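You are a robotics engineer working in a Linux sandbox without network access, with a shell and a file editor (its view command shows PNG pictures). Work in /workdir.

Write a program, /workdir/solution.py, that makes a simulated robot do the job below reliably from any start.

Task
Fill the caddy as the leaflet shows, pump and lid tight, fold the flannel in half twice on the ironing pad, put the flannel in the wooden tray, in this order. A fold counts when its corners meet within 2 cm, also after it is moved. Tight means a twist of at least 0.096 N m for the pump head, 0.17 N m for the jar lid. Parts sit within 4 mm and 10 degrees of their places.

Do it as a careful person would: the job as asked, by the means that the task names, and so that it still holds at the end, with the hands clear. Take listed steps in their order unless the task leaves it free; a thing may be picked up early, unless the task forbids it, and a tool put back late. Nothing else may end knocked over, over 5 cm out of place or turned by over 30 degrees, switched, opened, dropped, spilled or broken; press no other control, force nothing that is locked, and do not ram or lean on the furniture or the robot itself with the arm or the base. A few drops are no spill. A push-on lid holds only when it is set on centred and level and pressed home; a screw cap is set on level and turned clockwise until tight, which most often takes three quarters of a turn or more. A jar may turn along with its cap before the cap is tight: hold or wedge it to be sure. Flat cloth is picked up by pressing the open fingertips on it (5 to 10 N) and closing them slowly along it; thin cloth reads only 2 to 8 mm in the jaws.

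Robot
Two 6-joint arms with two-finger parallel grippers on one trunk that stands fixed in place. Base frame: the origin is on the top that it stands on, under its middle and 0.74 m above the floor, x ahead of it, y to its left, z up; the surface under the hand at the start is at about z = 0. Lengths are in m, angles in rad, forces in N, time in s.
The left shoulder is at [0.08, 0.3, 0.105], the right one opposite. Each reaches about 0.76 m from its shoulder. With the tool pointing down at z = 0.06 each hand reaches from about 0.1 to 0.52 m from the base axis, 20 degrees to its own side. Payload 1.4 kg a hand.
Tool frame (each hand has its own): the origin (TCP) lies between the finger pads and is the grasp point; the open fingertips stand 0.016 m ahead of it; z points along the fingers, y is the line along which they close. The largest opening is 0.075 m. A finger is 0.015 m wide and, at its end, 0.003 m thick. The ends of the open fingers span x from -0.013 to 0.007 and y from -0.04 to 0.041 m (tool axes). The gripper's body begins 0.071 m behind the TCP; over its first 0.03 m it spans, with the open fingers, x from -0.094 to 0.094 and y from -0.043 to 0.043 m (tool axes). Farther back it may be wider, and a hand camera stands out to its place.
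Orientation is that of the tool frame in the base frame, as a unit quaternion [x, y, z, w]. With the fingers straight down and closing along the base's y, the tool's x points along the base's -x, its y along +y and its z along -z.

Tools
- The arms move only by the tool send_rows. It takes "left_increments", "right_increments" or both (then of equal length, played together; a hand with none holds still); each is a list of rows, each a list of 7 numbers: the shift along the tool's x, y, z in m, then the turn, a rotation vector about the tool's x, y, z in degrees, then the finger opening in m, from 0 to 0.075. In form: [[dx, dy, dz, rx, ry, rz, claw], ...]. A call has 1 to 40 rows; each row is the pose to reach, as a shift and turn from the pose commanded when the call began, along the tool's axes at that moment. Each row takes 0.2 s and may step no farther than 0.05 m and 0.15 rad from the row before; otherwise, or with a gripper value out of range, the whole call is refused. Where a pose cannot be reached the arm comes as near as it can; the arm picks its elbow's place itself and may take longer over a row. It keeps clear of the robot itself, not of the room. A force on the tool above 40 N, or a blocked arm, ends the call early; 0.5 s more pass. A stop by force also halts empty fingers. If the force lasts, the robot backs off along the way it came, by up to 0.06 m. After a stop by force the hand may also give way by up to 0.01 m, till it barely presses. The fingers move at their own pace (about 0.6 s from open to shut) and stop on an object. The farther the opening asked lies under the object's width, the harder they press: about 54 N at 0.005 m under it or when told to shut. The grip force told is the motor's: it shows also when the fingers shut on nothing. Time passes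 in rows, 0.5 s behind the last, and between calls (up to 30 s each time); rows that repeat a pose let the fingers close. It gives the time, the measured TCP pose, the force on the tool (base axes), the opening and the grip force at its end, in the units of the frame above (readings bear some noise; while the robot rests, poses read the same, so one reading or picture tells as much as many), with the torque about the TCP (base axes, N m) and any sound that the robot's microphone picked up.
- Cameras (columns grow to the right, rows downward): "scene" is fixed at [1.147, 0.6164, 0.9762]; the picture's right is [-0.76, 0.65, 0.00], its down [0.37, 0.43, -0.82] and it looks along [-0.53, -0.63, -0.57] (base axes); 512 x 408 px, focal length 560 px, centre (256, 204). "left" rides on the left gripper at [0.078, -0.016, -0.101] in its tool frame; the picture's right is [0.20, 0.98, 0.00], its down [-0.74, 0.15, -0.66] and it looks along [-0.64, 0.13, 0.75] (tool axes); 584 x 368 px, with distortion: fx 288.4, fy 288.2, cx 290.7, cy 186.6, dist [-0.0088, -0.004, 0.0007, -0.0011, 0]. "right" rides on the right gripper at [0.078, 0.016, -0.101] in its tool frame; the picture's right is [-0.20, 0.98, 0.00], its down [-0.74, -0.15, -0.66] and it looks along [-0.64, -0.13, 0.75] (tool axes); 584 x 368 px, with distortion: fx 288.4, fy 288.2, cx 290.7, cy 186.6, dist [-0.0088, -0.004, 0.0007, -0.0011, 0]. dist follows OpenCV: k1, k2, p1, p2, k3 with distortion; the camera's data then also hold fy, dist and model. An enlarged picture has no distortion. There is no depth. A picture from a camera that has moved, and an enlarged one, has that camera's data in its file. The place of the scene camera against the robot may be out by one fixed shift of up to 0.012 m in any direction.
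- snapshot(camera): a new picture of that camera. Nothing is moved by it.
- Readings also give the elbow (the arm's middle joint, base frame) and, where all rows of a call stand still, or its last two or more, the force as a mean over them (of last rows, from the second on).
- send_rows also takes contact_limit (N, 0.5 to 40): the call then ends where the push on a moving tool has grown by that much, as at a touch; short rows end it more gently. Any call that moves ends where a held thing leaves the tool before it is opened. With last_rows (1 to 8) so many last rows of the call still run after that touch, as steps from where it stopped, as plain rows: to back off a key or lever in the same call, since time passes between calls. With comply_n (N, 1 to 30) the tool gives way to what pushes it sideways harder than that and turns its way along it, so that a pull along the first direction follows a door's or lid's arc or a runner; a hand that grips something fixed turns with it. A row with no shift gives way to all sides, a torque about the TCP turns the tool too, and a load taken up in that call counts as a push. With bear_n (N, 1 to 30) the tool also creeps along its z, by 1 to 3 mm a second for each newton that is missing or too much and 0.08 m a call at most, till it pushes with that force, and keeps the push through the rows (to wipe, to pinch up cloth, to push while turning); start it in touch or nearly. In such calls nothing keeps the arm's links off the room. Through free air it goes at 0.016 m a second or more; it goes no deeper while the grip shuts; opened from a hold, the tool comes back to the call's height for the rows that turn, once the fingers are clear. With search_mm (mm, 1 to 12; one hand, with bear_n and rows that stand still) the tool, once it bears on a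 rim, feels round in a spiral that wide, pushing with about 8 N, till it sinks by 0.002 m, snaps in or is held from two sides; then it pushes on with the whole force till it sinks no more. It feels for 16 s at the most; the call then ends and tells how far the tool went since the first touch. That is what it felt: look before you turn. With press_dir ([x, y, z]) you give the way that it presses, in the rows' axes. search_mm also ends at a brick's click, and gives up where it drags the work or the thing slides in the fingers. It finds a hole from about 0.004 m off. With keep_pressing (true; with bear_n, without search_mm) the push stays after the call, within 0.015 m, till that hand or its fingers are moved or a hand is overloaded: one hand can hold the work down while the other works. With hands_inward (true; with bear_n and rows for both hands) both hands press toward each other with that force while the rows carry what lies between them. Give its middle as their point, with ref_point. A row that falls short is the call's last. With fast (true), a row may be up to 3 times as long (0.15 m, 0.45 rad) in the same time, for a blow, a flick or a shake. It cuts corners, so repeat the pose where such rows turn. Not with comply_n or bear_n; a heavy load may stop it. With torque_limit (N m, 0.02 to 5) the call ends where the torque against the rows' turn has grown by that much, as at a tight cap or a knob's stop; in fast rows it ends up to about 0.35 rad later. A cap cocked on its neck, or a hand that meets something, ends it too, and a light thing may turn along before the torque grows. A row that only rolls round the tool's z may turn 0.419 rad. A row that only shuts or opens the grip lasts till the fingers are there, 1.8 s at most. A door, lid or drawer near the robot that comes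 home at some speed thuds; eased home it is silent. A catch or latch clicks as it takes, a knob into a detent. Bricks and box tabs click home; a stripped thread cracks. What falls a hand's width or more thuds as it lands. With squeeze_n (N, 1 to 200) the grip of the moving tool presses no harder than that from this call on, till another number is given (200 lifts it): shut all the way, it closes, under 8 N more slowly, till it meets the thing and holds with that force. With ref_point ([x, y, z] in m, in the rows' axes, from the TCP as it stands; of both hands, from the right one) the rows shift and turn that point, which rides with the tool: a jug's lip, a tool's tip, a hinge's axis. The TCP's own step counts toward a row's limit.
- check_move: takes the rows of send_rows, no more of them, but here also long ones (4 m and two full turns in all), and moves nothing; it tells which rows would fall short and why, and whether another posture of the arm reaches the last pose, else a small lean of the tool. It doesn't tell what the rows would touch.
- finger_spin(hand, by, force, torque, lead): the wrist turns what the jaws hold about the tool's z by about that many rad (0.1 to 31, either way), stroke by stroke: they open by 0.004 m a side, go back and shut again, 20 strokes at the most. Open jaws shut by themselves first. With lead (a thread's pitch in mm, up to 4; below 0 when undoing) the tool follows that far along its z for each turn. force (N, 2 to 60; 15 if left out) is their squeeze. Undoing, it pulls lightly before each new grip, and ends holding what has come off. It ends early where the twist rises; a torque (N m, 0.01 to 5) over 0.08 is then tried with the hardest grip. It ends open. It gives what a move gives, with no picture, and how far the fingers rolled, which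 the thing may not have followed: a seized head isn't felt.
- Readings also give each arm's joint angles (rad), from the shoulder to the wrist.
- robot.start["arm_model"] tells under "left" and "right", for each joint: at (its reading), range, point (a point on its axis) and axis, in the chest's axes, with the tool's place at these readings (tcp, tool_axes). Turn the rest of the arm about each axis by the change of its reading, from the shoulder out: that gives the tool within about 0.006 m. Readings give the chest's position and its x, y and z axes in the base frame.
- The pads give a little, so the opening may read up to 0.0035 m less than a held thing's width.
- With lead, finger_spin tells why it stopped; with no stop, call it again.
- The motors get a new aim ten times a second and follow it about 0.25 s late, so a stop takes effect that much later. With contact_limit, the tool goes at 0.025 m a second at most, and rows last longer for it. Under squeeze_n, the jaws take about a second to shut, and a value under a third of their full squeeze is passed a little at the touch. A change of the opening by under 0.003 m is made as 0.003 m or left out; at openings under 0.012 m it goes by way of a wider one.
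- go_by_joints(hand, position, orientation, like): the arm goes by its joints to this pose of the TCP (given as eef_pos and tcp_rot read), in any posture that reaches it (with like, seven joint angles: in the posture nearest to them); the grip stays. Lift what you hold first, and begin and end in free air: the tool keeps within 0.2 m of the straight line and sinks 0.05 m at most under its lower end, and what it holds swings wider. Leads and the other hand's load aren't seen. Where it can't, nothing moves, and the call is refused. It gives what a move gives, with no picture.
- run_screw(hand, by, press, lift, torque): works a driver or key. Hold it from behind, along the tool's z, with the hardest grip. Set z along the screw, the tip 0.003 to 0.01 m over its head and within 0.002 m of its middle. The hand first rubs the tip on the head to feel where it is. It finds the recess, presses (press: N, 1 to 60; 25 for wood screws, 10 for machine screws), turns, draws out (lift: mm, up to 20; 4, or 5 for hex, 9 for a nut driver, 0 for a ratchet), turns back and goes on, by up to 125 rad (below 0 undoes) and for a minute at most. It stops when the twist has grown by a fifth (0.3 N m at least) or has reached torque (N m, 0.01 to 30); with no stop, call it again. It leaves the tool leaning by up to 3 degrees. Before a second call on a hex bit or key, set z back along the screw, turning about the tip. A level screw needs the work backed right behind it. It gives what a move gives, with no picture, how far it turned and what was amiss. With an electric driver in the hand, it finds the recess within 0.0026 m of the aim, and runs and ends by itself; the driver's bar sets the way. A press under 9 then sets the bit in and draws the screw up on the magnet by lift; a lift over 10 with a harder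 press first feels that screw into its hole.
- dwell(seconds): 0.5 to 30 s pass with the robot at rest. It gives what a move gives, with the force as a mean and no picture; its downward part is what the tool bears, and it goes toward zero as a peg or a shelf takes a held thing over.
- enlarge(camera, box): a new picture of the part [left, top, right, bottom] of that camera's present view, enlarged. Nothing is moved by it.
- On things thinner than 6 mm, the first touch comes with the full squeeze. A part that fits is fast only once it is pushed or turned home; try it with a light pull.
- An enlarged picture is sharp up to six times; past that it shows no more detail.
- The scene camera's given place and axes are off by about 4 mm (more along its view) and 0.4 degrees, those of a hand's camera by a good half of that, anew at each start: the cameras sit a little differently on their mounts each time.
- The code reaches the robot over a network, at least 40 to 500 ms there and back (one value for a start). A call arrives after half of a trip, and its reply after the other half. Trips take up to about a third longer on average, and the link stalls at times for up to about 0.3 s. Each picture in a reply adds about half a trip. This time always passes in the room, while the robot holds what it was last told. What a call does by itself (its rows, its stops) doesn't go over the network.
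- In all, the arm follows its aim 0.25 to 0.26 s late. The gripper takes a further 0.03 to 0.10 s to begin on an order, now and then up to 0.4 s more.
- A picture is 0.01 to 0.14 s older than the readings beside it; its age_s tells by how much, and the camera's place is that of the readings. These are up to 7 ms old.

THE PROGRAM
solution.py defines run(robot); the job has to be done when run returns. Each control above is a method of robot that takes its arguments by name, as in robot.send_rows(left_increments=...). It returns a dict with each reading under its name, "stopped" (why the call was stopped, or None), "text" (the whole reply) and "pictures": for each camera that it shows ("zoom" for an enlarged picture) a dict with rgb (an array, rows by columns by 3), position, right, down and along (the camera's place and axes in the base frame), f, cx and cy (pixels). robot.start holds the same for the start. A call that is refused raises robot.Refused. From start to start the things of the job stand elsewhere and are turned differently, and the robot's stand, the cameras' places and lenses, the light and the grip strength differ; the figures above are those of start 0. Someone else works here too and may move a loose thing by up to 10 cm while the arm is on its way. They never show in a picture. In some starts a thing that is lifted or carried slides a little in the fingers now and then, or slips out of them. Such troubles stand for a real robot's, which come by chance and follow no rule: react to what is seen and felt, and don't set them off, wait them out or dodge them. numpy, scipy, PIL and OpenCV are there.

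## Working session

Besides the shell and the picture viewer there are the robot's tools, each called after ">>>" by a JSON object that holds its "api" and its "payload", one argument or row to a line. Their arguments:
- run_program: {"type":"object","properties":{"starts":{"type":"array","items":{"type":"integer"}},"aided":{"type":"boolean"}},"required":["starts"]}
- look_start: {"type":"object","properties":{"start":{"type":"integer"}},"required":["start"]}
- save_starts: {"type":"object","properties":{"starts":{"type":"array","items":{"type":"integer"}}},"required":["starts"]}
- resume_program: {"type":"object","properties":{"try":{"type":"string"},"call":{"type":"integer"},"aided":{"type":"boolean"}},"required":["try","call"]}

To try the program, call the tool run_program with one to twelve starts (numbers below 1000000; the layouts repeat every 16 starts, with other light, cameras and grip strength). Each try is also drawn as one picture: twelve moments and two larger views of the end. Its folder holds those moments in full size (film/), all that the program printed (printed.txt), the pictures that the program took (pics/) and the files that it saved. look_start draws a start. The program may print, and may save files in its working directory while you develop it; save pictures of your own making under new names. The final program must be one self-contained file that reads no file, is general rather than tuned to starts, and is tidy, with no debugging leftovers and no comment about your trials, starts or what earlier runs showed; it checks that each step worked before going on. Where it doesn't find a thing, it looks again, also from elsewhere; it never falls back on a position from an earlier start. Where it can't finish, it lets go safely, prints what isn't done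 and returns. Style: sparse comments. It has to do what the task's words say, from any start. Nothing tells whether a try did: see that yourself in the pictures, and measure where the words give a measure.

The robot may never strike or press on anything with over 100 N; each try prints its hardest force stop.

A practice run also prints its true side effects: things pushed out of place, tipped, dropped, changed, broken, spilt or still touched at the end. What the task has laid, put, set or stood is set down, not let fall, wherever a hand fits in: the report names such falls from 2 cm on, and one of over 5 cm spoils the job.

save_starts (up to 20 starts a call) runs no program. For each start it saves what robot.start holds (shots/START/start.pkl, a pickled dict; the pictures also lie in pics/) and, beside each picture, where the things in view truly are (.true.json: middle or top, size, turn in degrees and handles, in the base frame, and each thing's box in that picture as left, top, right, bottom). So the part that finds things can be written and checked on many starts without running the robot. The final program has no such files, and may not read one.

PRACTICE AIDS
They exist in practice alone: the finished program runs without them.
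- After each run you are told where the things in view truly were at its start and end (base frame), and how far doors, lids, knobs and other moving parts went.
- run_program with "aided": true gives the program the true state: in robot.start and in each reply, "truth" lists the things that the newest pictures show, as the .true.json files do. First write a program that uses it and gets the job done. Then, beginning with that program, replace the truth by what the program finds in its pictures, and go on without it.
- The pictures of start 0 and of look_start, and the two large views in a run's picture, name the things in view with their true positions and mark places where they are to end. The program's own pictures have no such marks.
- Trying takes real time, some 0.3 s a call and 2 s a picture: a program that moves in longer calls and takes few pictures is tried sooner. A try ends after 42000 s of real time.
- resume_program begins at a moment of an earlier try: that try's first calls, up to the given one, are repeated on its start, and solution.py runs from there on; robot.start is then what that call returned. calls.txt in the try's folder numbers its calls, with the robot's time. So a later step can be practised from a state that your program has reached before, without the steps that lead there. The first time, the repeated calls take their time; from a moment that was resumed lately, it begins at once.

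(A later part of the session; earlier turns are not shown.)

```bash
cd /workdir; cat src/p6_eyes.py; cat src/p9_run.py; cat dev/xg.py; cat dev/xi.py
```

```text
# ---------------------------------------------------------------- looking

# In the leaflet's order; mm and N. A part sinks into its base by depth, the last stretch (rim) as a close fit.
# The fingertips hold it at grip over its foot. A cap's seat is where its thread begins.
Part = namedtuple('Part', 'base seat depth rim grip widths squeeze')
PARTS = {
    'bottle': Part('caddy', (0, WELLS[0], 6), 12, 12, 40, [50], 40),
    'pump': Part('bottle', (0, 0, 92), 53, 6, 4, [30.6], 200),
    'jar': Part('caddy', (0, WELLS[1], 6), 12, 12, 16, [50], 40),
    'lid': Part('jar', (0, 0, 37.5), 4.5, 4.5, 3.5, [52], 200),
    'holder': Part('caddy', (0, WELLS[2], 6), 12, 12, 15.5, [50], 35),
    'dish': Part('caddy', (0, 101.7, 6), 7, 7, 8.5, [55], 35),
    'rest': Part('dish', (0, 0, 10.5), 5.5, 5.5, 7.5, [45], 25),
    'tealight': Part('holder', (0, 0, 26), 7, 7, 8, [38], 12),
    'soap': Part('rest', (0, 0, 16), 0, 0, 4, [42, 65], 15),
    'shade': Part('holder', (0, 0, 27), 14, 6, 26, [51], 20)}
LOOSE = ['bottle', 'lid', 'dish', 'rest', 'holder', 'tealight', 'jar', 'soap', 'block', 'shade']
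SURE = 0.55


def seat_of(name):
    """The part's place in its base's frame."""
    return shift(np.array(PARTS[name].seat) * MM) @ turn(Z, 90 * DEG * (name == 'dish'))


class Eyes:
    """Takes pictures and keeps the map up to date with them."""

    def __init__(self, robot, world):
        self.robot, self.world, self.leaflet_seen = robot, world, False
        self.whole = View(robot.start['pictures']['scene'], 'scene')
        world.set('scene', self.whole.T, spread(8, 0.4))

    def zoom(self, points):
        self.whole.T = self.world['scene']
        uv = self.whole.project(np.array(points))
        half = max((np.ptp(uv, axis=0) / self.whole.size).max(), 1 / 6) * self.whole.size / 2
        half = np.minimum(half, self.whole.size / 2)
        middle = np.clip((uv.min(0) + uv.max(0)) / 2, half, self.whole.size - half)
        reply = self.robot.enlarge(camera='scene', box=np.r_[middle - half, middle + half].tolist())
        return View(reply['pictures']['zoom'], 'scene')

    def around(self, T, reach, height=0.06):
        return self.zoom(place_of(T) + [[x, y, z] for x in (-reach, reach) for y in (-reach, reach) for z in (0, height)])

    def scene(self):
        return View(self.robot.snapshot(camera='scene')['pictures']['scene'], 'scene')

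    def bench(self):
        """The caddy and the parts in front of it."""
        middle = place_of(self.world['caddy']) * [1, 1, 0]
        points = [place_of(self.world[name]) for name in LOOSE if name in self.world.things]
        if len(points) < len(LOOSE):
            points += [middle + (0.29, y, 0) for y in (-0.15, 0.15)]
        points += [middle + (0, y, 0) for y in (-0.1, 0.1)]
        return self.zoom([p + corner for p in points for corner in ((0.05, 0.05, 0), (0.05, -0.05, 0), (-0.05, 0.05, 0.06),
                                                                    (-0.05, -0.05, 0.06))])

    def hand(self, arm):
        picture = self.robot.snapshot(camera=arm.name)['pictures'][arm.name]
        arm.read(lens_pose(picture) @ inv(arm.mount))
        return View(picture, arm.lens)

    @staticmethod
    def agreement(views, names):
        """The share of the visible edge points of these things that lie on edges, and how much of them is visible."""
        matches = [view.match[name] for view in views for name in names if name in view.match]
        count = sum(map(len, matches))
        return sum(m.sum() for m in matches) / max(count, 1), count / sum(len(SHAPES[name].points) for name in names)

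    def fit(self, views):
        """Fits the map to the views; where a hand's camera isn't where it was expected, finds it first."""
        world, state = self.world, self.world.state()
        world.fit(views)
        for arm in world.arms.values():
            for view in views:
                fixed = [name for name in world.things if name not in (arm.held, 'leaflet')]
                if view.camera == arm.lens and self.agreement([view], fixed)[0] < 0.55:
                    first, merit = world.state(), self.agreement([view], fixed)[0]
                    world.restore(state)
                    world.loosen(arm.name + ' play', spread(2, 0.7))
                    world.fit(views, world.align(view))
                    if self.agreement([view], fixed)[0] < merit + 0.05:
                        world.restore(state)
                        world.fit(views)

    def look(self, views):
        """Updates the map; returns the loose things that are no longer where they were."""
        world, moved = self.world, []
        for name in world.things:
            world.loosen(name, spread(0.7, 1) if world.parent[name] in world.arms else spread((0.1, 0.1, 0), (0, 0, 0.05)))
        before = world.state()
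        self.fit(views)
        for name in world.things:
            was, parent, (share, seen) = world.value[name], world.parent[name], self.agreement(views, [name])
            if name == 'leaflet' or parent in SHAPES or seen < 0.12 or share > (0.9 if parent else 0.45):
                continue
            guesses = self.slides(name, views) if parent else self.shifts(name, views)
            for T in guesses:
                world.restore(before)
                world.set(name, T, spread(1.5, 2) if parent else spread((3, 3, 0.03), (0.02, 0.02, 4)), parent)
                trial = world.state()
                self.fit(views)
                now, shown = self.agreement(views, [name])
                if now * min(1.3 * shown / seen, 1) > max(share + 0.08, 0.5):
                    before, share = trial, now
            if guesses:
                world.restore(before)
                self.fit(views)
                if not parent and norm(between(was, world.value[name]) * np.repeat((1, 0.02), 3)) > 4 * MM:
                    moved.append(name)
        return moved

    def shifts(self, name, views):
        """Where a thing that was moved on the table may be now."""
        world, swing = self.world, 0.5 if name == 'flannel' else np.pi
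        return [world.search_table(name, views, world[name], reach, swing)[0] for reach in (0.02, 0.12)]

    def slides(self, name, views):
        """Other poses in the hand that the views allow, in case the part has slid between the fingers."""
        world, shape = self.world, SHAPES[name]
        draws = RANDOM.normal(size=(3000, 3)) * (np.arange(3000) > 0)[:, None]
        twists = draws[:, [0, 0, 1, 0, 2, 0]] * (9 * MM, 0, 9 * MM, 0, 4 * DEG, 0)
        poses = shift(TIP) @ small(twists) @ shift(-TIP) @ world.value[name]
        index = slice(None, None, max(1, len(shape.points) // 100))
        merit = sum(view.edge_evidence(shape, inv(view.T) @ world[world.parent[name]] @ poses, 1, index) for view in views)
        merit -= 0.03 * (draws[:, :2] ** 2).sum(1)
        middles, least, found = carry(poses, shape.middle[None])[:, 0], merit[0] - 0.05, [0]
        while len(found) < 4:
            merit[norm(middles - middles[found[-1]], axis=1) < 3.5 * MM] = -np.inf
            if merit.max() < least:
                break
            found.append(merit.argmax())
        return list(poses[found[1:]])

    def find(self, name, views, about, reach, swing=np.pi, sure=SURE):
        T, merit = self.world.search_table(name, views, about, reach, swing)
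        if merit > sure:
            self.world.set(name, T, ON_TABLE)
        return merit > sure

    def find_caddy(self):
        world = self.world
        for reach in (0.25, 0.25, 0.4, 0.4, 0.6, 0.6):
            T = world.search_table('caddy', [self.whole], shift([0.25, -0.55, 0]), reach)[0]
            close = self.around(T, 0.16, 0.02)
            guesses = T @ turn(Z, np.pi * (np.arange(200) % 2)) @ small(RANDOM.normal(size=(200, 6)) * [3, 3, 0, 0, 0, 10] * MM)
            T, merit = world.search('caddy', [close], guesses, (4 * MM, 4 * MM, 0, 0, 0, 0.02))
            if merit > 0.4:
                world.set('caddy', T, ON_TABLE)
                world.fit([self.whole, close])
                return
            self.whole = self.scene()
        raise Trouble('the caddy is not in sight')

    def find_furniture(self, view):
        world, anywhere = self.world, shift([0.25, -0.1, 0])
        if 'flannel' not in world.things:
            self.find('flannel', [view], anywhere, 0.5, 0.5)
        if 'pad' not in world.things and 'flannel' in world.things:
            self.find('pad', [view], world['flannel'], 0.04, 0.2, 0.3)
        if 'tray' not in world.things:
            self.find('tray', [view], anywhere, 0.5)
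        if not self.leaflet_seen:
            behind = world['caddy'] @ shift(-0.17 * X)
            self.leaflet_seen = self.find('leaflet', [view], behind @ shift(-0.03 * X), 0.16, 0.4)
            if not self.leaflet_seen:
                world.set('leaflet', behind, ON_TABLE)

    def find_parts(self, views):
        world = self.world
        for name in LOOSE:
            if name not in world.things:
                self.find(name, views, shift(0.1 * X) @ world['caddy'], 0.35, sure=SURE * len(views) ** 0.5)
        if 'block' in world.things and 'pump' not in world.things:
            ahead = wrap(yaw_of(world['block']), np.pi / 2) - yaw_of(world['block'])
            world.set('pump', shift(54 * MM * Z) @ turn(Z, ahead), spread(0.7, (0.3, 0.3, 3)), 'block')

    def forget_doubtful(self, views):
        for name in LOOSE:
            if name in self.world.things and any(share < 0.42 and seen > 0.2 for share, seen in (
                    self.agreement([view], [name]) for view in views)):
                self.world.forget(name)

def run(robot):
    world = Map()
    eyes = Eyes(robot, world)
    right, left = Arm(robot, 'right', world), Arm(robot, 'left', world)
    caddy = Caddy(world, eyes, right)
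    caddy.survey()
    for name in PARTS:
        if name not in ('pump', 'lid'):
            caddy.install(name)
    Flannel(world, eyes, right, left).finish()

def TT(): return {NAMES.get(n,'pump' if n=='pump head' else n):t for n,t in STATE['truth'].items()}
def dyaw(a,b): return TT()[a]['yaw']-TT()[b]['yaw'] if a in TT() else 0
def caddy_at(): return I(STATE['truth']['bamboo caddy']['centre'][:2])+'%.0f'%STATE['truth']['bamboo caddy']['yaw'] if STATE['truth'] else ''
_lower=Caddy.lower
def lower(self,part,target,aside):
    name=self.arm.held;STATE['stirs']=0
    if STATE.get('off') and part.rim and not aside.any(): a=RANDOM.uniform(0,6.28);aside=STATE['off']*np.array([np.cos(a),np.sin(a),0])
    t=STATE['t'];ok=_lower(self,part,target,aside);T=inv(target())@self.world[name]
    log('@ LOW',name[:4],'o%.0f'%norm(aside),'s%d'%STATE['stirs'],'ok' if ok else 'FAIL',I(T[:3,3]),'t%.0f'%(tilt_of(T)/DEG),'%.0fs'%(STATE['t']-t),caddy_at());return ok
Caddy.lower=lower
_bear=Arm.bear
def bear(self,path,point,forces):
    STATE['stirs']=STATE.get('stirs',0)+(len(forces)==9 and forces[0]==forces[-1]);r=_bear(self,path,point,forces)
    if self.held: log('   bear z %.1f'%(self.world[self.held][2,3]*1000),I(place_of(self.world[self.held])[:2]-point[:2]),'t%.1f'%(tilt_of(self.world[self.held])/DEG))
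    return r
Arm.bear=bear
_twist=Caddy.twist
def twist(self,a,push):
    name=self.arm.held;d=dyaw(name,PARTS[name].base);r=_twist(self,a,push)
    log('@ TW',name,'%.0f N%.0f'%(a/DEG,push),r,'before %.0f'%(d%360),caddy_at());return r
Caddy.twist=twist
_ti=Trouble.__init__
def ti(s,m): log('@ !!',m);_ti(s,m)
Trouble.__init__=ti
def report():
    T=TT()
    if not T: return
    c=T['caddy'];C=shift(np.array(c['centre'])*[1,1,0])@turn(Z,np.radians(c['yaw']-90));out=[]
    for n,p in PARTS.items():
        root=n
        while PARTS[root].base!='caddy': root=PARTS[root].base
        if n in T: out.append('%s%s'%(n[:3],I(np.r_[(carry(inv(C),np.array([T[n]['centre']]))[0]-np.array(PARTS[root].seat)*MM)[:2],T[n]['foot_top_z'][1]])))
    log('@ END',*out,'nozzle %.0f'%(T['pump']['yaw']-c['yaw']),caddy_at())
def experiment(robot):
    world=Map();eyes=Eyes(robot,world);R,L=Arm(robot,'right',world),Arm(robot,'left',world);V=variant()
    C=Caddy(world,eyes,R);C.survey();log('@ V',V)
    STATE['off']=2*(V%2)
    try:
        for n in PARTS: C.install(n)
    finally: C.look();report()
    log('@ DONE')

def experiment(robot):
    world=Map();R=Arm(robot,'right',world);cmd=R.reading;D=[]
    def go(qs,tag):
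        nonlocal cmd
        T=R.frames(np.array(qs))[-1];s=between(cmd,T);rows=np.c_[s[:,:3],s[:,3:]/DEG,np.full(len(s),.075)].tolist()
        R.take(robot.send_rows(right_increments=rows));cmd=T[-1];D.append((tag,qs[-1],R.q,R.reading,cmd))
    def line(A,B,n): return R.solve(A@small(np.outer(np.arange(1,n+1)/n,between(A,B))))
    G=shift([.25,-.6,.19])@aimed(-40*DEG,25*DEG);q0=R.solve(G)
    go(line(cmd,G,15),'start')
    for z in list(range(-1,-11,-1))+list(range(-9,1)): go([R.solve(raised(G,z*MM))],'stair %d'%z)
    for n in (4,4,10):
        go(line(cmd,raised(G,.012),3),'up');go(line(cmd,G,n),'down%d'%n);go([q0]*5,'wait')
    rng=np.random.default_rng(0)
    for amp,rep,n in ((.7,1,8),(.7,2,6),(1.2,1,10),(.5,2,6),(1.0,2,8)):
        for k in range(4):
            go([q0+rng.normal(size=6)*1.5*DEG]*2+[q0]*2,'come')
            a=np.repeat(np.linspace(amp,.1,n)*(-1)**np.arange(n),rep)
            go(list(q0+np.outer(a,[1,1,-1,1,1,1])*DEG)+[q0],'dither %s %s %s'%(amp,rep,n))
    pickle.dump(D,open('D.pkl','wb'))
```

```bash
cd /workdir; cat src/p4_map.py; sed -n 1,112p src/p1_geo.py | grep -E "^def |^class |^[A-Z]+ ="; grep -n -A16 "^Part = " src/p2_shapes.py
```

```text
# ---------------------------------------------------------------- the map

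ON_TABLE = spread((15, 15, 0.03), (0.02, 0.02, 6))
FAR = 0.03


def within(P, corners, margin):
    return ((P > corners.min(0) - margin) & (P < corners.max(0) + margin)).all(-1)


class Map:
    """Poses of things and cameras and the errors of the arms, with one covariance for all."""

    def __init__(self):
        self.value, self.slot, self.parent, self.arms = {}, {}, {}, {}
        self.cov = np.zeros((0, 0))
        self.things = []

    def set(self, name, value, cov, parent=None):
        if name not in self.slot:
            self.slot[name] = slice(len(self.cov), len(self.cov) + 6)
            self.cov = np.pad(self.cov, (0, 6))
        at = self.slot[name]
        self.cov[at, :] = self.cov[:, at] = 0
        self.cov[at, at] = cov
        self.value[name], self.parent[name] = value, parent
        if name in SHAPES and name not in self.things:
            self.things.append(name)

    def forget(self, name):
        self.things = [other for other in self.things if name not in (other, self.parent[other])]

    def put(self, name, T, cov, parent=None):
        self.set(name, inv(self[parent]) @ T if parent else T, cov, parent)

    def loosen(self, name, cov):
        self.cov[self.slot[name], self.slot[name]] += cov

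    def state(self):
        return dict(self.value), self.cov.copy()

    def restore(self, state):
        self.value, self.cov = dict(state[0]), state[1].copy()

    def locate(self, name):
        """The pose in the room, and how it moves with the unknowns."""
        if name is None:
            return np.eye(4), np.zeros((6, len(self.cov)))
        if name in self.arms:
            return self.arms[name].locate()
        T, J = self.locate(self.parent[name])
        T = T @ self.value[name]
        J[:, self.slot[name]] += adjoint(T)
        return T, J

    def __getitem__(self, name):
        return self.locate(name)[0]

    def doubt(self, name):
        """Covariance of a pose in its own axes."""
        T, J = self.locate(name)
        J = adjoint(inv(T)) @ J
        return J @ self.cov @ J.T

    def distance(self, P, allow, mover=None):
        """How far the points are from the table, the things and the rest of the robot, up to FAR, plus allowances."""
        flat = P.reshape(-1, 3)
        post = np.hypot(flat[:, 0], flat[:, 1]) - np.interp(flat[:, 2], (0.03, 0.08), (0.055, 0.025))
        d = np.minimum(np.minimum(flat[:, 2], post), FAR)
        layers = {}
        for name in self.things:
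            if allow.get(name, 0) < 1 and self.parent[name] not in self.arms:
                T, shape = self[name], SHAPES[name]
                corners = carry(T, shape.points)
                low, high = corners.min(0) - FAR - abs(shape.radii).max(), corners.max(0) + FAR + abs(shape.radii).max()
                layer = int(high[2] / 0.05) + 1
                if layer not in layers:
                    index = np.flatnonzero(flat[:, 2] < 0.05 * layer)
                    layers[layer] = index, flat[index, 0], flat[index, 1]
                index, x, y = layers[layer]
                near = index[(x > low[0]) & (x < high[0]) & (y > low[1]) & (y < high[1])]
                d[near] = np.minimum(d[near], shape.distance(carry(inv(T), flat[near]), name == 'tray') + allow.get(name, 0))
        for pieces in (arm.pieces() for arm in self.arms.values() if mover not in (None, arm)):
            index = np.flatnonzero(within(flat, np.vstack(pieces), 2 * FAR))
            for piece in pieces * bool(len(index)):
                near = index[within(flat[index], piece, 2 * FAR)]
                d[near] = np.minimum(d[near], convex(piece)(flat[near]) - 12 * MM)
        return d.reshape(P.shape[:-1])

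    def aim(self, view):
        """Gives the view its pose and tint; masks the arms, and the flannel once it has no known shape."""
        view.T, view.covered = self[view.camera], False
        for arm in self.arms.values():
            own = view.camera == arm.lens
            doubt = 2 * self.cov[self.slot[arm.lens]][2].max() ** 0.5 if own else 0.8 * np.trace(self.doubt(arm.name)[:3, :3]) ** 0.5
            view.covered = view.covered | view.cover(arm.pieces(own), 2 * MM + doubt)
        view.mask = view.covered | view.cloth & ('flannel' not in self.things)
        tints = [np.zeros((8, 3))]
        for name in self.things:
            uv = view.project(carry(self[name], SHAPES[name].patches))
            tints.append(view.look_up(view.image, uv[view.shows(uv)]) - SHAPES[name].colour)
        view.tint = np.median(np.vstack(tints), 0)

    def in_sight(self, view):
        """Per thing, the edge points that nothing hides."""
        poses = {name: self[name] for name in self.things}
        eye, seen = place_of(view.T), {}
        for name, T in poses.items():
            P = carry(T, SHAPES[name].outline(place_of(inv(T) @ view.T)))
            index = np.flatnonzero(view.shows(view.project(P)))
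            for other, To in poses.items():
                if len(index):
                    back = inv(To)
                    index = index[~SHAPES[other].hides(carry(back, P[index]), carry(back, eye[None])[0])]
            if len(index) >= 6:
                seen[name] = index
        return seen

    def models(self, view):
        for name, index in view.seen.items():
            yield (name, SHAPES[name], index) + self.locate(name)
        for arm in self.arms.values():
            if view.camera == arm.lens and not arm.gripping and arm.width > 0.045:
                J = arm.locate()[1]
                for T in arm.fingers(self[arm.name], arm.width):
                    yield 'fingers', FINGER_EDGES, slice(None), T, J

    def fit(self, views, delta=None):
        """Iterated Kalman update on the edges in the views; notes in each how well the things match."""
        prior, information = dict(self.value), inv(self.cov)
        delta = np.zeros(len(self.cov)) if delta is None else delta
        for step, width in enumerate((1, 1, 0.7, 0.5, 0.3, 0.15, 0, 0, None)):
            for name, value in prior.items():
                change = delta[self.slot[name]]
                self.value[name] = value + change if value.ndim == 1 else value @ small(change)
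            if width is None:
                break
            H, b = information.copy(), -information @ delta
            for view in views:
                if step in (0, 4):
                    self.aim(view)
                    view.seen = self.in_sight(view)
                view.T, lens = self.locate(view.camera)
                view.match = {}
                for name, shape, index, T, J in self.models(view):
                    P = carry(T, shape.outline(place_of(inv(T) @ view.T), index))
                    probes = np.stack([0 * P + X, 0 * P + Y, 0 * P + Z, shape.tangents[index] @ T[:3, :3].T])
                    uv = view.project(P)
                    slopes = (view.project(P + 1e-5 * probes) - uv) / 1e-5
                    normal = unit(slopes[3])[:, ::-1] * [-1, 1]
                    G = (slopes[:3] * normal).sum(-1).T
                    A, J = np.c_[G, np.cross(P, G)], J - lens
                    unsure = np.sqrt(((A @ (J @ self.cov @ J.T)) * A).sum(1).mean())
                    span = int(2.5 + width * min(2 + 2.5 * unsure, 7))
                    offset, strength = view.find_edges(uv, normal, span)
                    noise = np.hypot(0.6, shape.rough * norm(G, axis=1))
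                    weight = strength / (1 + (2.5 * offset / (noise * span)) ** 2) ** 1.5 / (2 * noise) ** 2
                    H += J.T @ ((A.T * weight) @ A) @ J
                    b += J.T @ (A.T @ (weight * offset))
                    view.match[name] = (abs(offset) < 1.5 * noise) * np.minimum(2 * strength, 1)
            delta = delta + np.linalg.solve(H, b)
        self.cov = inv(H)
        self.cov = (self.cov + self.cov.T) / 2
        for view in views:
            view.T = self[view.camera]

    def align(self, view):
        """A first guess for fit, when the camera's pose is too uncertain for it."""
        self.aim(view)
        T, J = self.locate(view.camera)
        J = adjoint(inv(T)) @ J
        cov = J @ self.cov @ J.T + spread(0.5, 0.1)
        sure = inv(cov)
        seen = {name: index[::max(2, len(index) // 60)] for name, index in self.in_sight(view).items()
                if self.parent[name] not in self.arms and name != 'leaflet'}
        if not seen:
            return None
        P = np.vstack([carry(inv(T) @ self[name], SHAPES[name].points[index]) for name, index in seen.items()])
        flow = ((view.pixels(carry(small(1e-5 * np.eye(6)), P)) - view.pixels(P)) / 1e-5).reshape(6, -1)

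        def rate(twists, blur):
            back, merit = inv(T @ small(twists)), -0.004 * (twists @ sure * twists).sum(1)
            for name, index in seen.items():
                at = back @ self[name]
                merit += len(index) / len(P) * (view.edge_evidence(SHAPES[name], at, blur, index)
                                                + 0.1 * blur * view.colour_evidence(SHAPES[name], at))
            return merit

        def step(twists, scale):
            stride = inv(4 * sure + flow @ flow.T / len(P) / (4 * scale) ** 2)
            return twists + RANDOM.multivariate_normal(np.zeros(6), stride, len(twists))

        guesses = RANDOM.multivariate_normal(np.zeros(6), 1.5 * cov, 2500)
        return self.cov @ J.T @ sure @ anneal(rate, guesses, step, (6, 5, 4, 3, 3, 2, 2, 1))[0]

    def overlap(self, name, T):
        """Whether the thing, at each of the poses, would be inside another one."""
        P, inside = carry(T, SHAPES[name].patches[::2]), np.zeros(len(T), bool)
        for other in self.things:
            To, shape = self[other], SHAPES[other]
            if name not in (other, self.parent[other]):
                near = norm(place_of(T) - place_of(To), axis=1) < 1.5 * (shape.size + SHAPES[name].size)
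                inside[near] |= (shape.distance(carry(inv(To), P[near]), False) < -MM).any(-1)
        return inside

    def search(self, name, views, guesses, scatter, index=None):
        """The pose near the guesses at which the views show the thing best, and its merit."""
        shape = SHAPES[name]
        index = slice(None, None, max(1, len(shape.points) // 100)) if index is None else index
        scatter = np.array(scatter) * ([1] * 5 + [shape.period > 0])

        for view in views:
            self.aim(view)
            view.mask = view.covered | view.cloth & (name != 'flannel')
            view.mask |= view.cover([carry(self[other], SHAPES[other].outline(place_of(inv(self[other]) @ view.T)))
                                     for other in self.things if SHAPES[other].size < 0.1
                                     and other not in (name, self.parent.get(name)) and self.parent[other] != name], -MM)

        def colour(T, cap):
            return sum(np.minimum(view.colour_evidence(shape, inv(view.T) @ T), cap) for view in views)

        def rate(T, blur):
            edges = sum(view.edge_evidence(shape, inv(view.T) @ T, blur, index) for view in views)
            return edges + colour(T, 0.12 * blur + 0.1) - 2 * (T[:, 2, 3] < MM) * self.overlap(name, T)

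        def step(T, scale):
            twists = RANDOM.normal(size=(len(T), 6)) * scatter * scale * RANDOM.uniform(0.2, 1, (len(T), 1))
            twists[::7, 5] += (shape.period > 0) * (scale > 0.3) * (name != 'flannel') * RANDOM.integers(4, size=len(T[::7])) * np.pi / 2
            return T @ small(twists)

        guesses = guesses[np.argsort(-colour(guesses, 1))[:3000]]
        return anneal(rate, guesses[np.argsort(self.overlap(name, guesses), kind='stable')[:900]], step)

    def search_table(self, name, views, about, reach, swing=np.pi):
        """The same for a thing that stands on the table, within reach of a pose."""
        shape = SHAPES[name]
        twists = RANDOM.uniform(-1, 1, (15000, 6)) * [reach, reach, 0, 0, 0, swing * (shape.period > 0)]
        step = 5 * MM + 0.1 * shape.size
        about = shift(place_of(about) * [1, 1, 0]) @ turn(Z, yaw_of(about))
        return self.search(name, views, about @ small(twists), (step, step, 0, 0, 0, step / shape.size))


MM = 1e-3
DEG = np.pi / 180
RANDOM = np.random.default_rng(0)
class Trouble(Exception):
class Slip(Trouble):
def unit(v):
def wrap(angle, period=2 * np.pi):
def small(twist):
def shift(p):
def turn(axis, angle):
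def frame(rotation, p):
def between(A, B):
def carry(T, points):
def adjoint(T):
def place_of(T):
def yaw_of(T):
def tilt_of(T):
def upright(T):
def raised(T, height):
def aimed(yaw, pitch):
def spread(shift_sd, turn_sd):
```

```bash
cd /workdir; cp -r src src_bak_035; sed -n 1,16p src/p1_geo.py; grep -n -E "'(tealight|rest|dish|shade|holder|lid|leaflet|soap)'" -A3 src/p2_shapes.py | head -70; cat dev/res.sh; cat dev/shim.py | head -70
```

```text
"""Fill the guest caddy, fold the flannel twice and lay it in the wooden tray.

Edge models of the things are fitted to the scene and hand pictures in one filter, which also
learns how far the arms' readings are off. Every move is planned against that map.
"""
from collections import namedtuple
from contextlib import suppress
from functools import cached_property

import cv2
import numpy as np
from numpy.linalg import inv, norm
from scipy.sparse.csgraph import dijkstra
from scipy.spatial import ConvexHull
from scipy.spatial.transform import Rotation

168:    'lid': Shape(
169-        [wall(26, 1, 13), ring(26, 0), ring(24.5, 12.5, radius=1.5), ring(25.2, 14)],
170-        [cylinder(26, 0, 14, radius=1)], [cylinder(23.6, -5, 11)], (58, 56, 55)),
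171:    'holder': Shape(
172-        [wall(25, 3, 26), ring(23, 2, radius=2), ring(25, 27), ring(22.3, 33), ring(20, 33), ring(20, 26)],
173-        [cylinder(25, 0, 27, radius=1), cylinder(22.3, 10, 33)], [cylinder(20, 26, 50)], (178, 104, 74)),
174:    'tealight': Shape(
175-        [wall(19, 1, 15), ring(19, 0), ring(18.5, 15.2)], [cylinder(19, 0, 15.2)], [], (205, 79, 70), ring(11, 15)),
176:    'shade': Shape(
177-        [wall(25.5, 1, 54), ring(25.5, 0), ring(25.5, 55), ring(23.3, 55)],
178-        [cylinder(25.5, 0, 55)], [cylinder(23.3, -5, 60)], (145, 117, 78), np.vstack([ring(23, 12), ring(23, 40)])),
179:    'dish': Shape(
180-        [rect(27.5, -39.5, 39.5, 16), rect(27.5, -39.5, 39.5, 0), posts(27.5, 39.5, 1, 15),
181-         rect(23.5, -35.5, 35.5, 16), rect(23.5, -35.5, 35.5, 10.5)],
182-        [box(27.5, -39.5, 39.5, 0, 16)], [box(23.5, -35.5, 35.5, 10.5, 30)], (100, 98, 96), period=180),
183:    'rest': Shape(
184-        [rect(22.5, y, y + 8, 16) for y in SLATS] + [posts(22.5, 34.5, 1, 15)]
185-        + [line((x, -34.5, 0), (x, 34.5, 0)) for x in (-22.5, 22.5)],
186-        [box(22.5, -34.5, 34.5, 0, 11)] + [box(22.5, y, y + 8, 5, 16) for y in SLATS], [], (105, 68, 48), period=180),
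187:    'soap': Shape(
188-        [rect(15, -26.5, 26.5, 6, 6), rect(15, -26.5, 26.5, 15, 6), posts(15, 26.5, 6, 15, 6)],
189-        [box(21, -32.5, 32.5, 0, 21, 6)], [], (248, 235, 160), period=180),
190-    'block': Shape(
--
206:    'leaflet': Shape(
207-        [loop(BOARD)], [convex(BOARD + [(-96, -210, 0), (-96, 210, 0)])], [], (223, 215, 204),
208-        loop([(90, -202, 9), (90, 202, 9), (-60, 202, 258), (-60, -202, 258)]), 360, 3),
209-}
#!/bin/bash
cd /workdir; date; for d in $(ls -d runs/$1_* | sort -t t -k3 -n); do echo "${d##*start} $(grep -E "@ ($2)|Trace|Error|Trouble" $d/log.txt | sed 's/^[^@]*@//' | tr '\n' ' ')"; done

# ======== dev shim
import os, sys, time, pickle, traceback
LOG=open('log.txt','w');STATE=dict(calls=0,truth={},t=0,pic=0)
def log(*a):
    print('[%d %.0f]'%(STATE['calls'],STATE['t']),*a,file=LOG,flush=True)
class Spy:
    def __init__(s,robot): s.r=robot;s.start=robot.start;s.Refused=robot.Refused;s.note(robot.start)
    def note(s,r):
        if r.get('truth'):
            for t in r['truth']: STATE['truth'][t['name']]=t
        STATE['t']=r.get('time',STATE['t'])
    def __getattr__(s,n):
        f=getattr(s.r,n)
        def g(**k):
            r=f(**k);STATE['calls']+=1;s.note(r)
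            for c,p in (r.get('pictures') or {}).items(): p['file']=os.path.abspath('pics/%03d_%s.png'%(STATE['calls'],c));p['call']=STATE['calls']
            if n not in('snapshot','enlarge'):
                hs=[h for h in('left','right') if h+'_increments' in k] or [k.get('hand','right')]
                rows=k.get(hs[0]+'_increments',[])
                extra=[l for l in r['text'].split('\n') if not l.startswith(('left_','right_','time','chest','right joints allow','left joints allow'))]
                log('  ',n,len(rows),{a:(np.round(b,2).tolist() if isinstance(b,list) else b) for a,b in k.items() if 'incr' not in a},
                    *['%s p%s F%s M%s w%.1f g%.0f'%(h[0],(np.array(r[h+'_eef_pos'])*1000).round(1),np.array(r[h+'_wrist_force']),np.array(r[h+'_torque']),r[h+'_gripper_width']*1000,r[h+'_gripper_force']) for h in hs],r['stopped'] or '',' | '.join(extra)[:400])
            return r
        return g
def errors(w):
    out=[]
    for t in STATE['truth'].values():
        n=NAMES.get(t['name'],'pump' if t['name']=='pump head' else None)
        if n in w.things and n not in('leaflet','pad','tray'):
            h={'pump':0}.get(n,t['size'][2]/2);c=carry(w[n],h*Z[None])[0];e=(c-t['centre'])*1000
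            if n=='pump': e[2]=(w[n][2,3]+0.040-t['foot_top_z'][1])*1000;e[:2]=0
            if norm(e)>2.5: out.append('%s%s'%(n,e.round(0).astype(int)))
    return ' '.join(out)
_vinit=View.__init__
def vinit(s,p,c): _vinit(s,p,c);s.picture=p
View.__init__=vinit
def ckpt(eyes,tag=''):
    pickle.dump(dict(state_of(eyes),whole=eyes.whole.picture,S=STATE),open('ckpt%d.pkl'%STATE['calls'],'wb'));log('CKPT',STATE['calls'],tag)
def resume(robot,path):
    d=pickle.load(open(path,'rb'));STATE.update(d['S'])
    return rebuild(d,robot,d['whole'])
def tr(*names):
    return ' '.join('%s%s y%.0f t%.0f'%(n.split()[-1],(np.array(t['centre'])*1000).round().astype(int),t['yaw'],t['tilt']) for n,t in STATE['truth'].items() if any(k in n for k in names))
_look=Eyes.look
def look(self,views):
    pickle.dump(dict(state=state_of(self),truth=STATE['truth'],views=[(v.camera,{k:x for k,x in v.picture.items() if k!='rgb'}) for v in views]),open('look%03d.pkl'%(STATE['pic']+1),'wb'))
    t0=time.process_time();m=_look(self,views);w=self.world
    held=[a.held for a in w.arms.values() if a.held]
    STATE['pic']+=1
    log('look#%d'%STATE['pic'],'cpu %.1f'%(time.process_time()-t0),'MOVED %s'%list(m) if m else '',' || '.join(' '.join('%s%.0f'%(n[:3],10*a.mean()) for n,a in v.match.items()) for v in views),'ERR',errors(w))
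    cv2.imwrite('look%03d.jpg'%STATE['pic'],sheet([draw(w,v,1.3) for v in views[:2]],2),[cv2.IMWRITE_JPEG_QUALITY,85])
    return m
Eyes.look=look
def traced(cls,*names):
    for n in names:
        def mk(n,f):
            def g(self,*a,**k):
                t0=time.process_time();log('>',n,*[x for x in a if isinstance(x,(str,float,int))]);r=f(self,*a,**k)
                show=lambda x:('Grip(m%.1f pitch%.0f yaw%.0f side%d way%s)'%(x.merit*1000,x.pitch/DEG,np.degrees(np.arctan2(-x.tool[0,1],x.tool[1,1])),x.side,x.way.round(1)) if isinstance(x,Grip) else ' '.join(map(show,x)) if isinstance(x,tuple) else str(place_of(x)) if isinstance(x,np.ndarray) and x.shape==(4,4) else str(x))
                log('<',n,show(r),'cpu %.1f'%(time.process_time()-t0))
                if n in('survey','install','bring'): ckpt(self.eyes,n)
                return r
            return g
        if hasattr(cls,n): setattr(cls,n,mk(n,getattr(cls,n)))
traced(Caddy,'survey','plan','grasp','sweep','bring','release','install')

_run=run
def run(robot):
    try: globals().get('experiment',_run)(Spy(robot))
```

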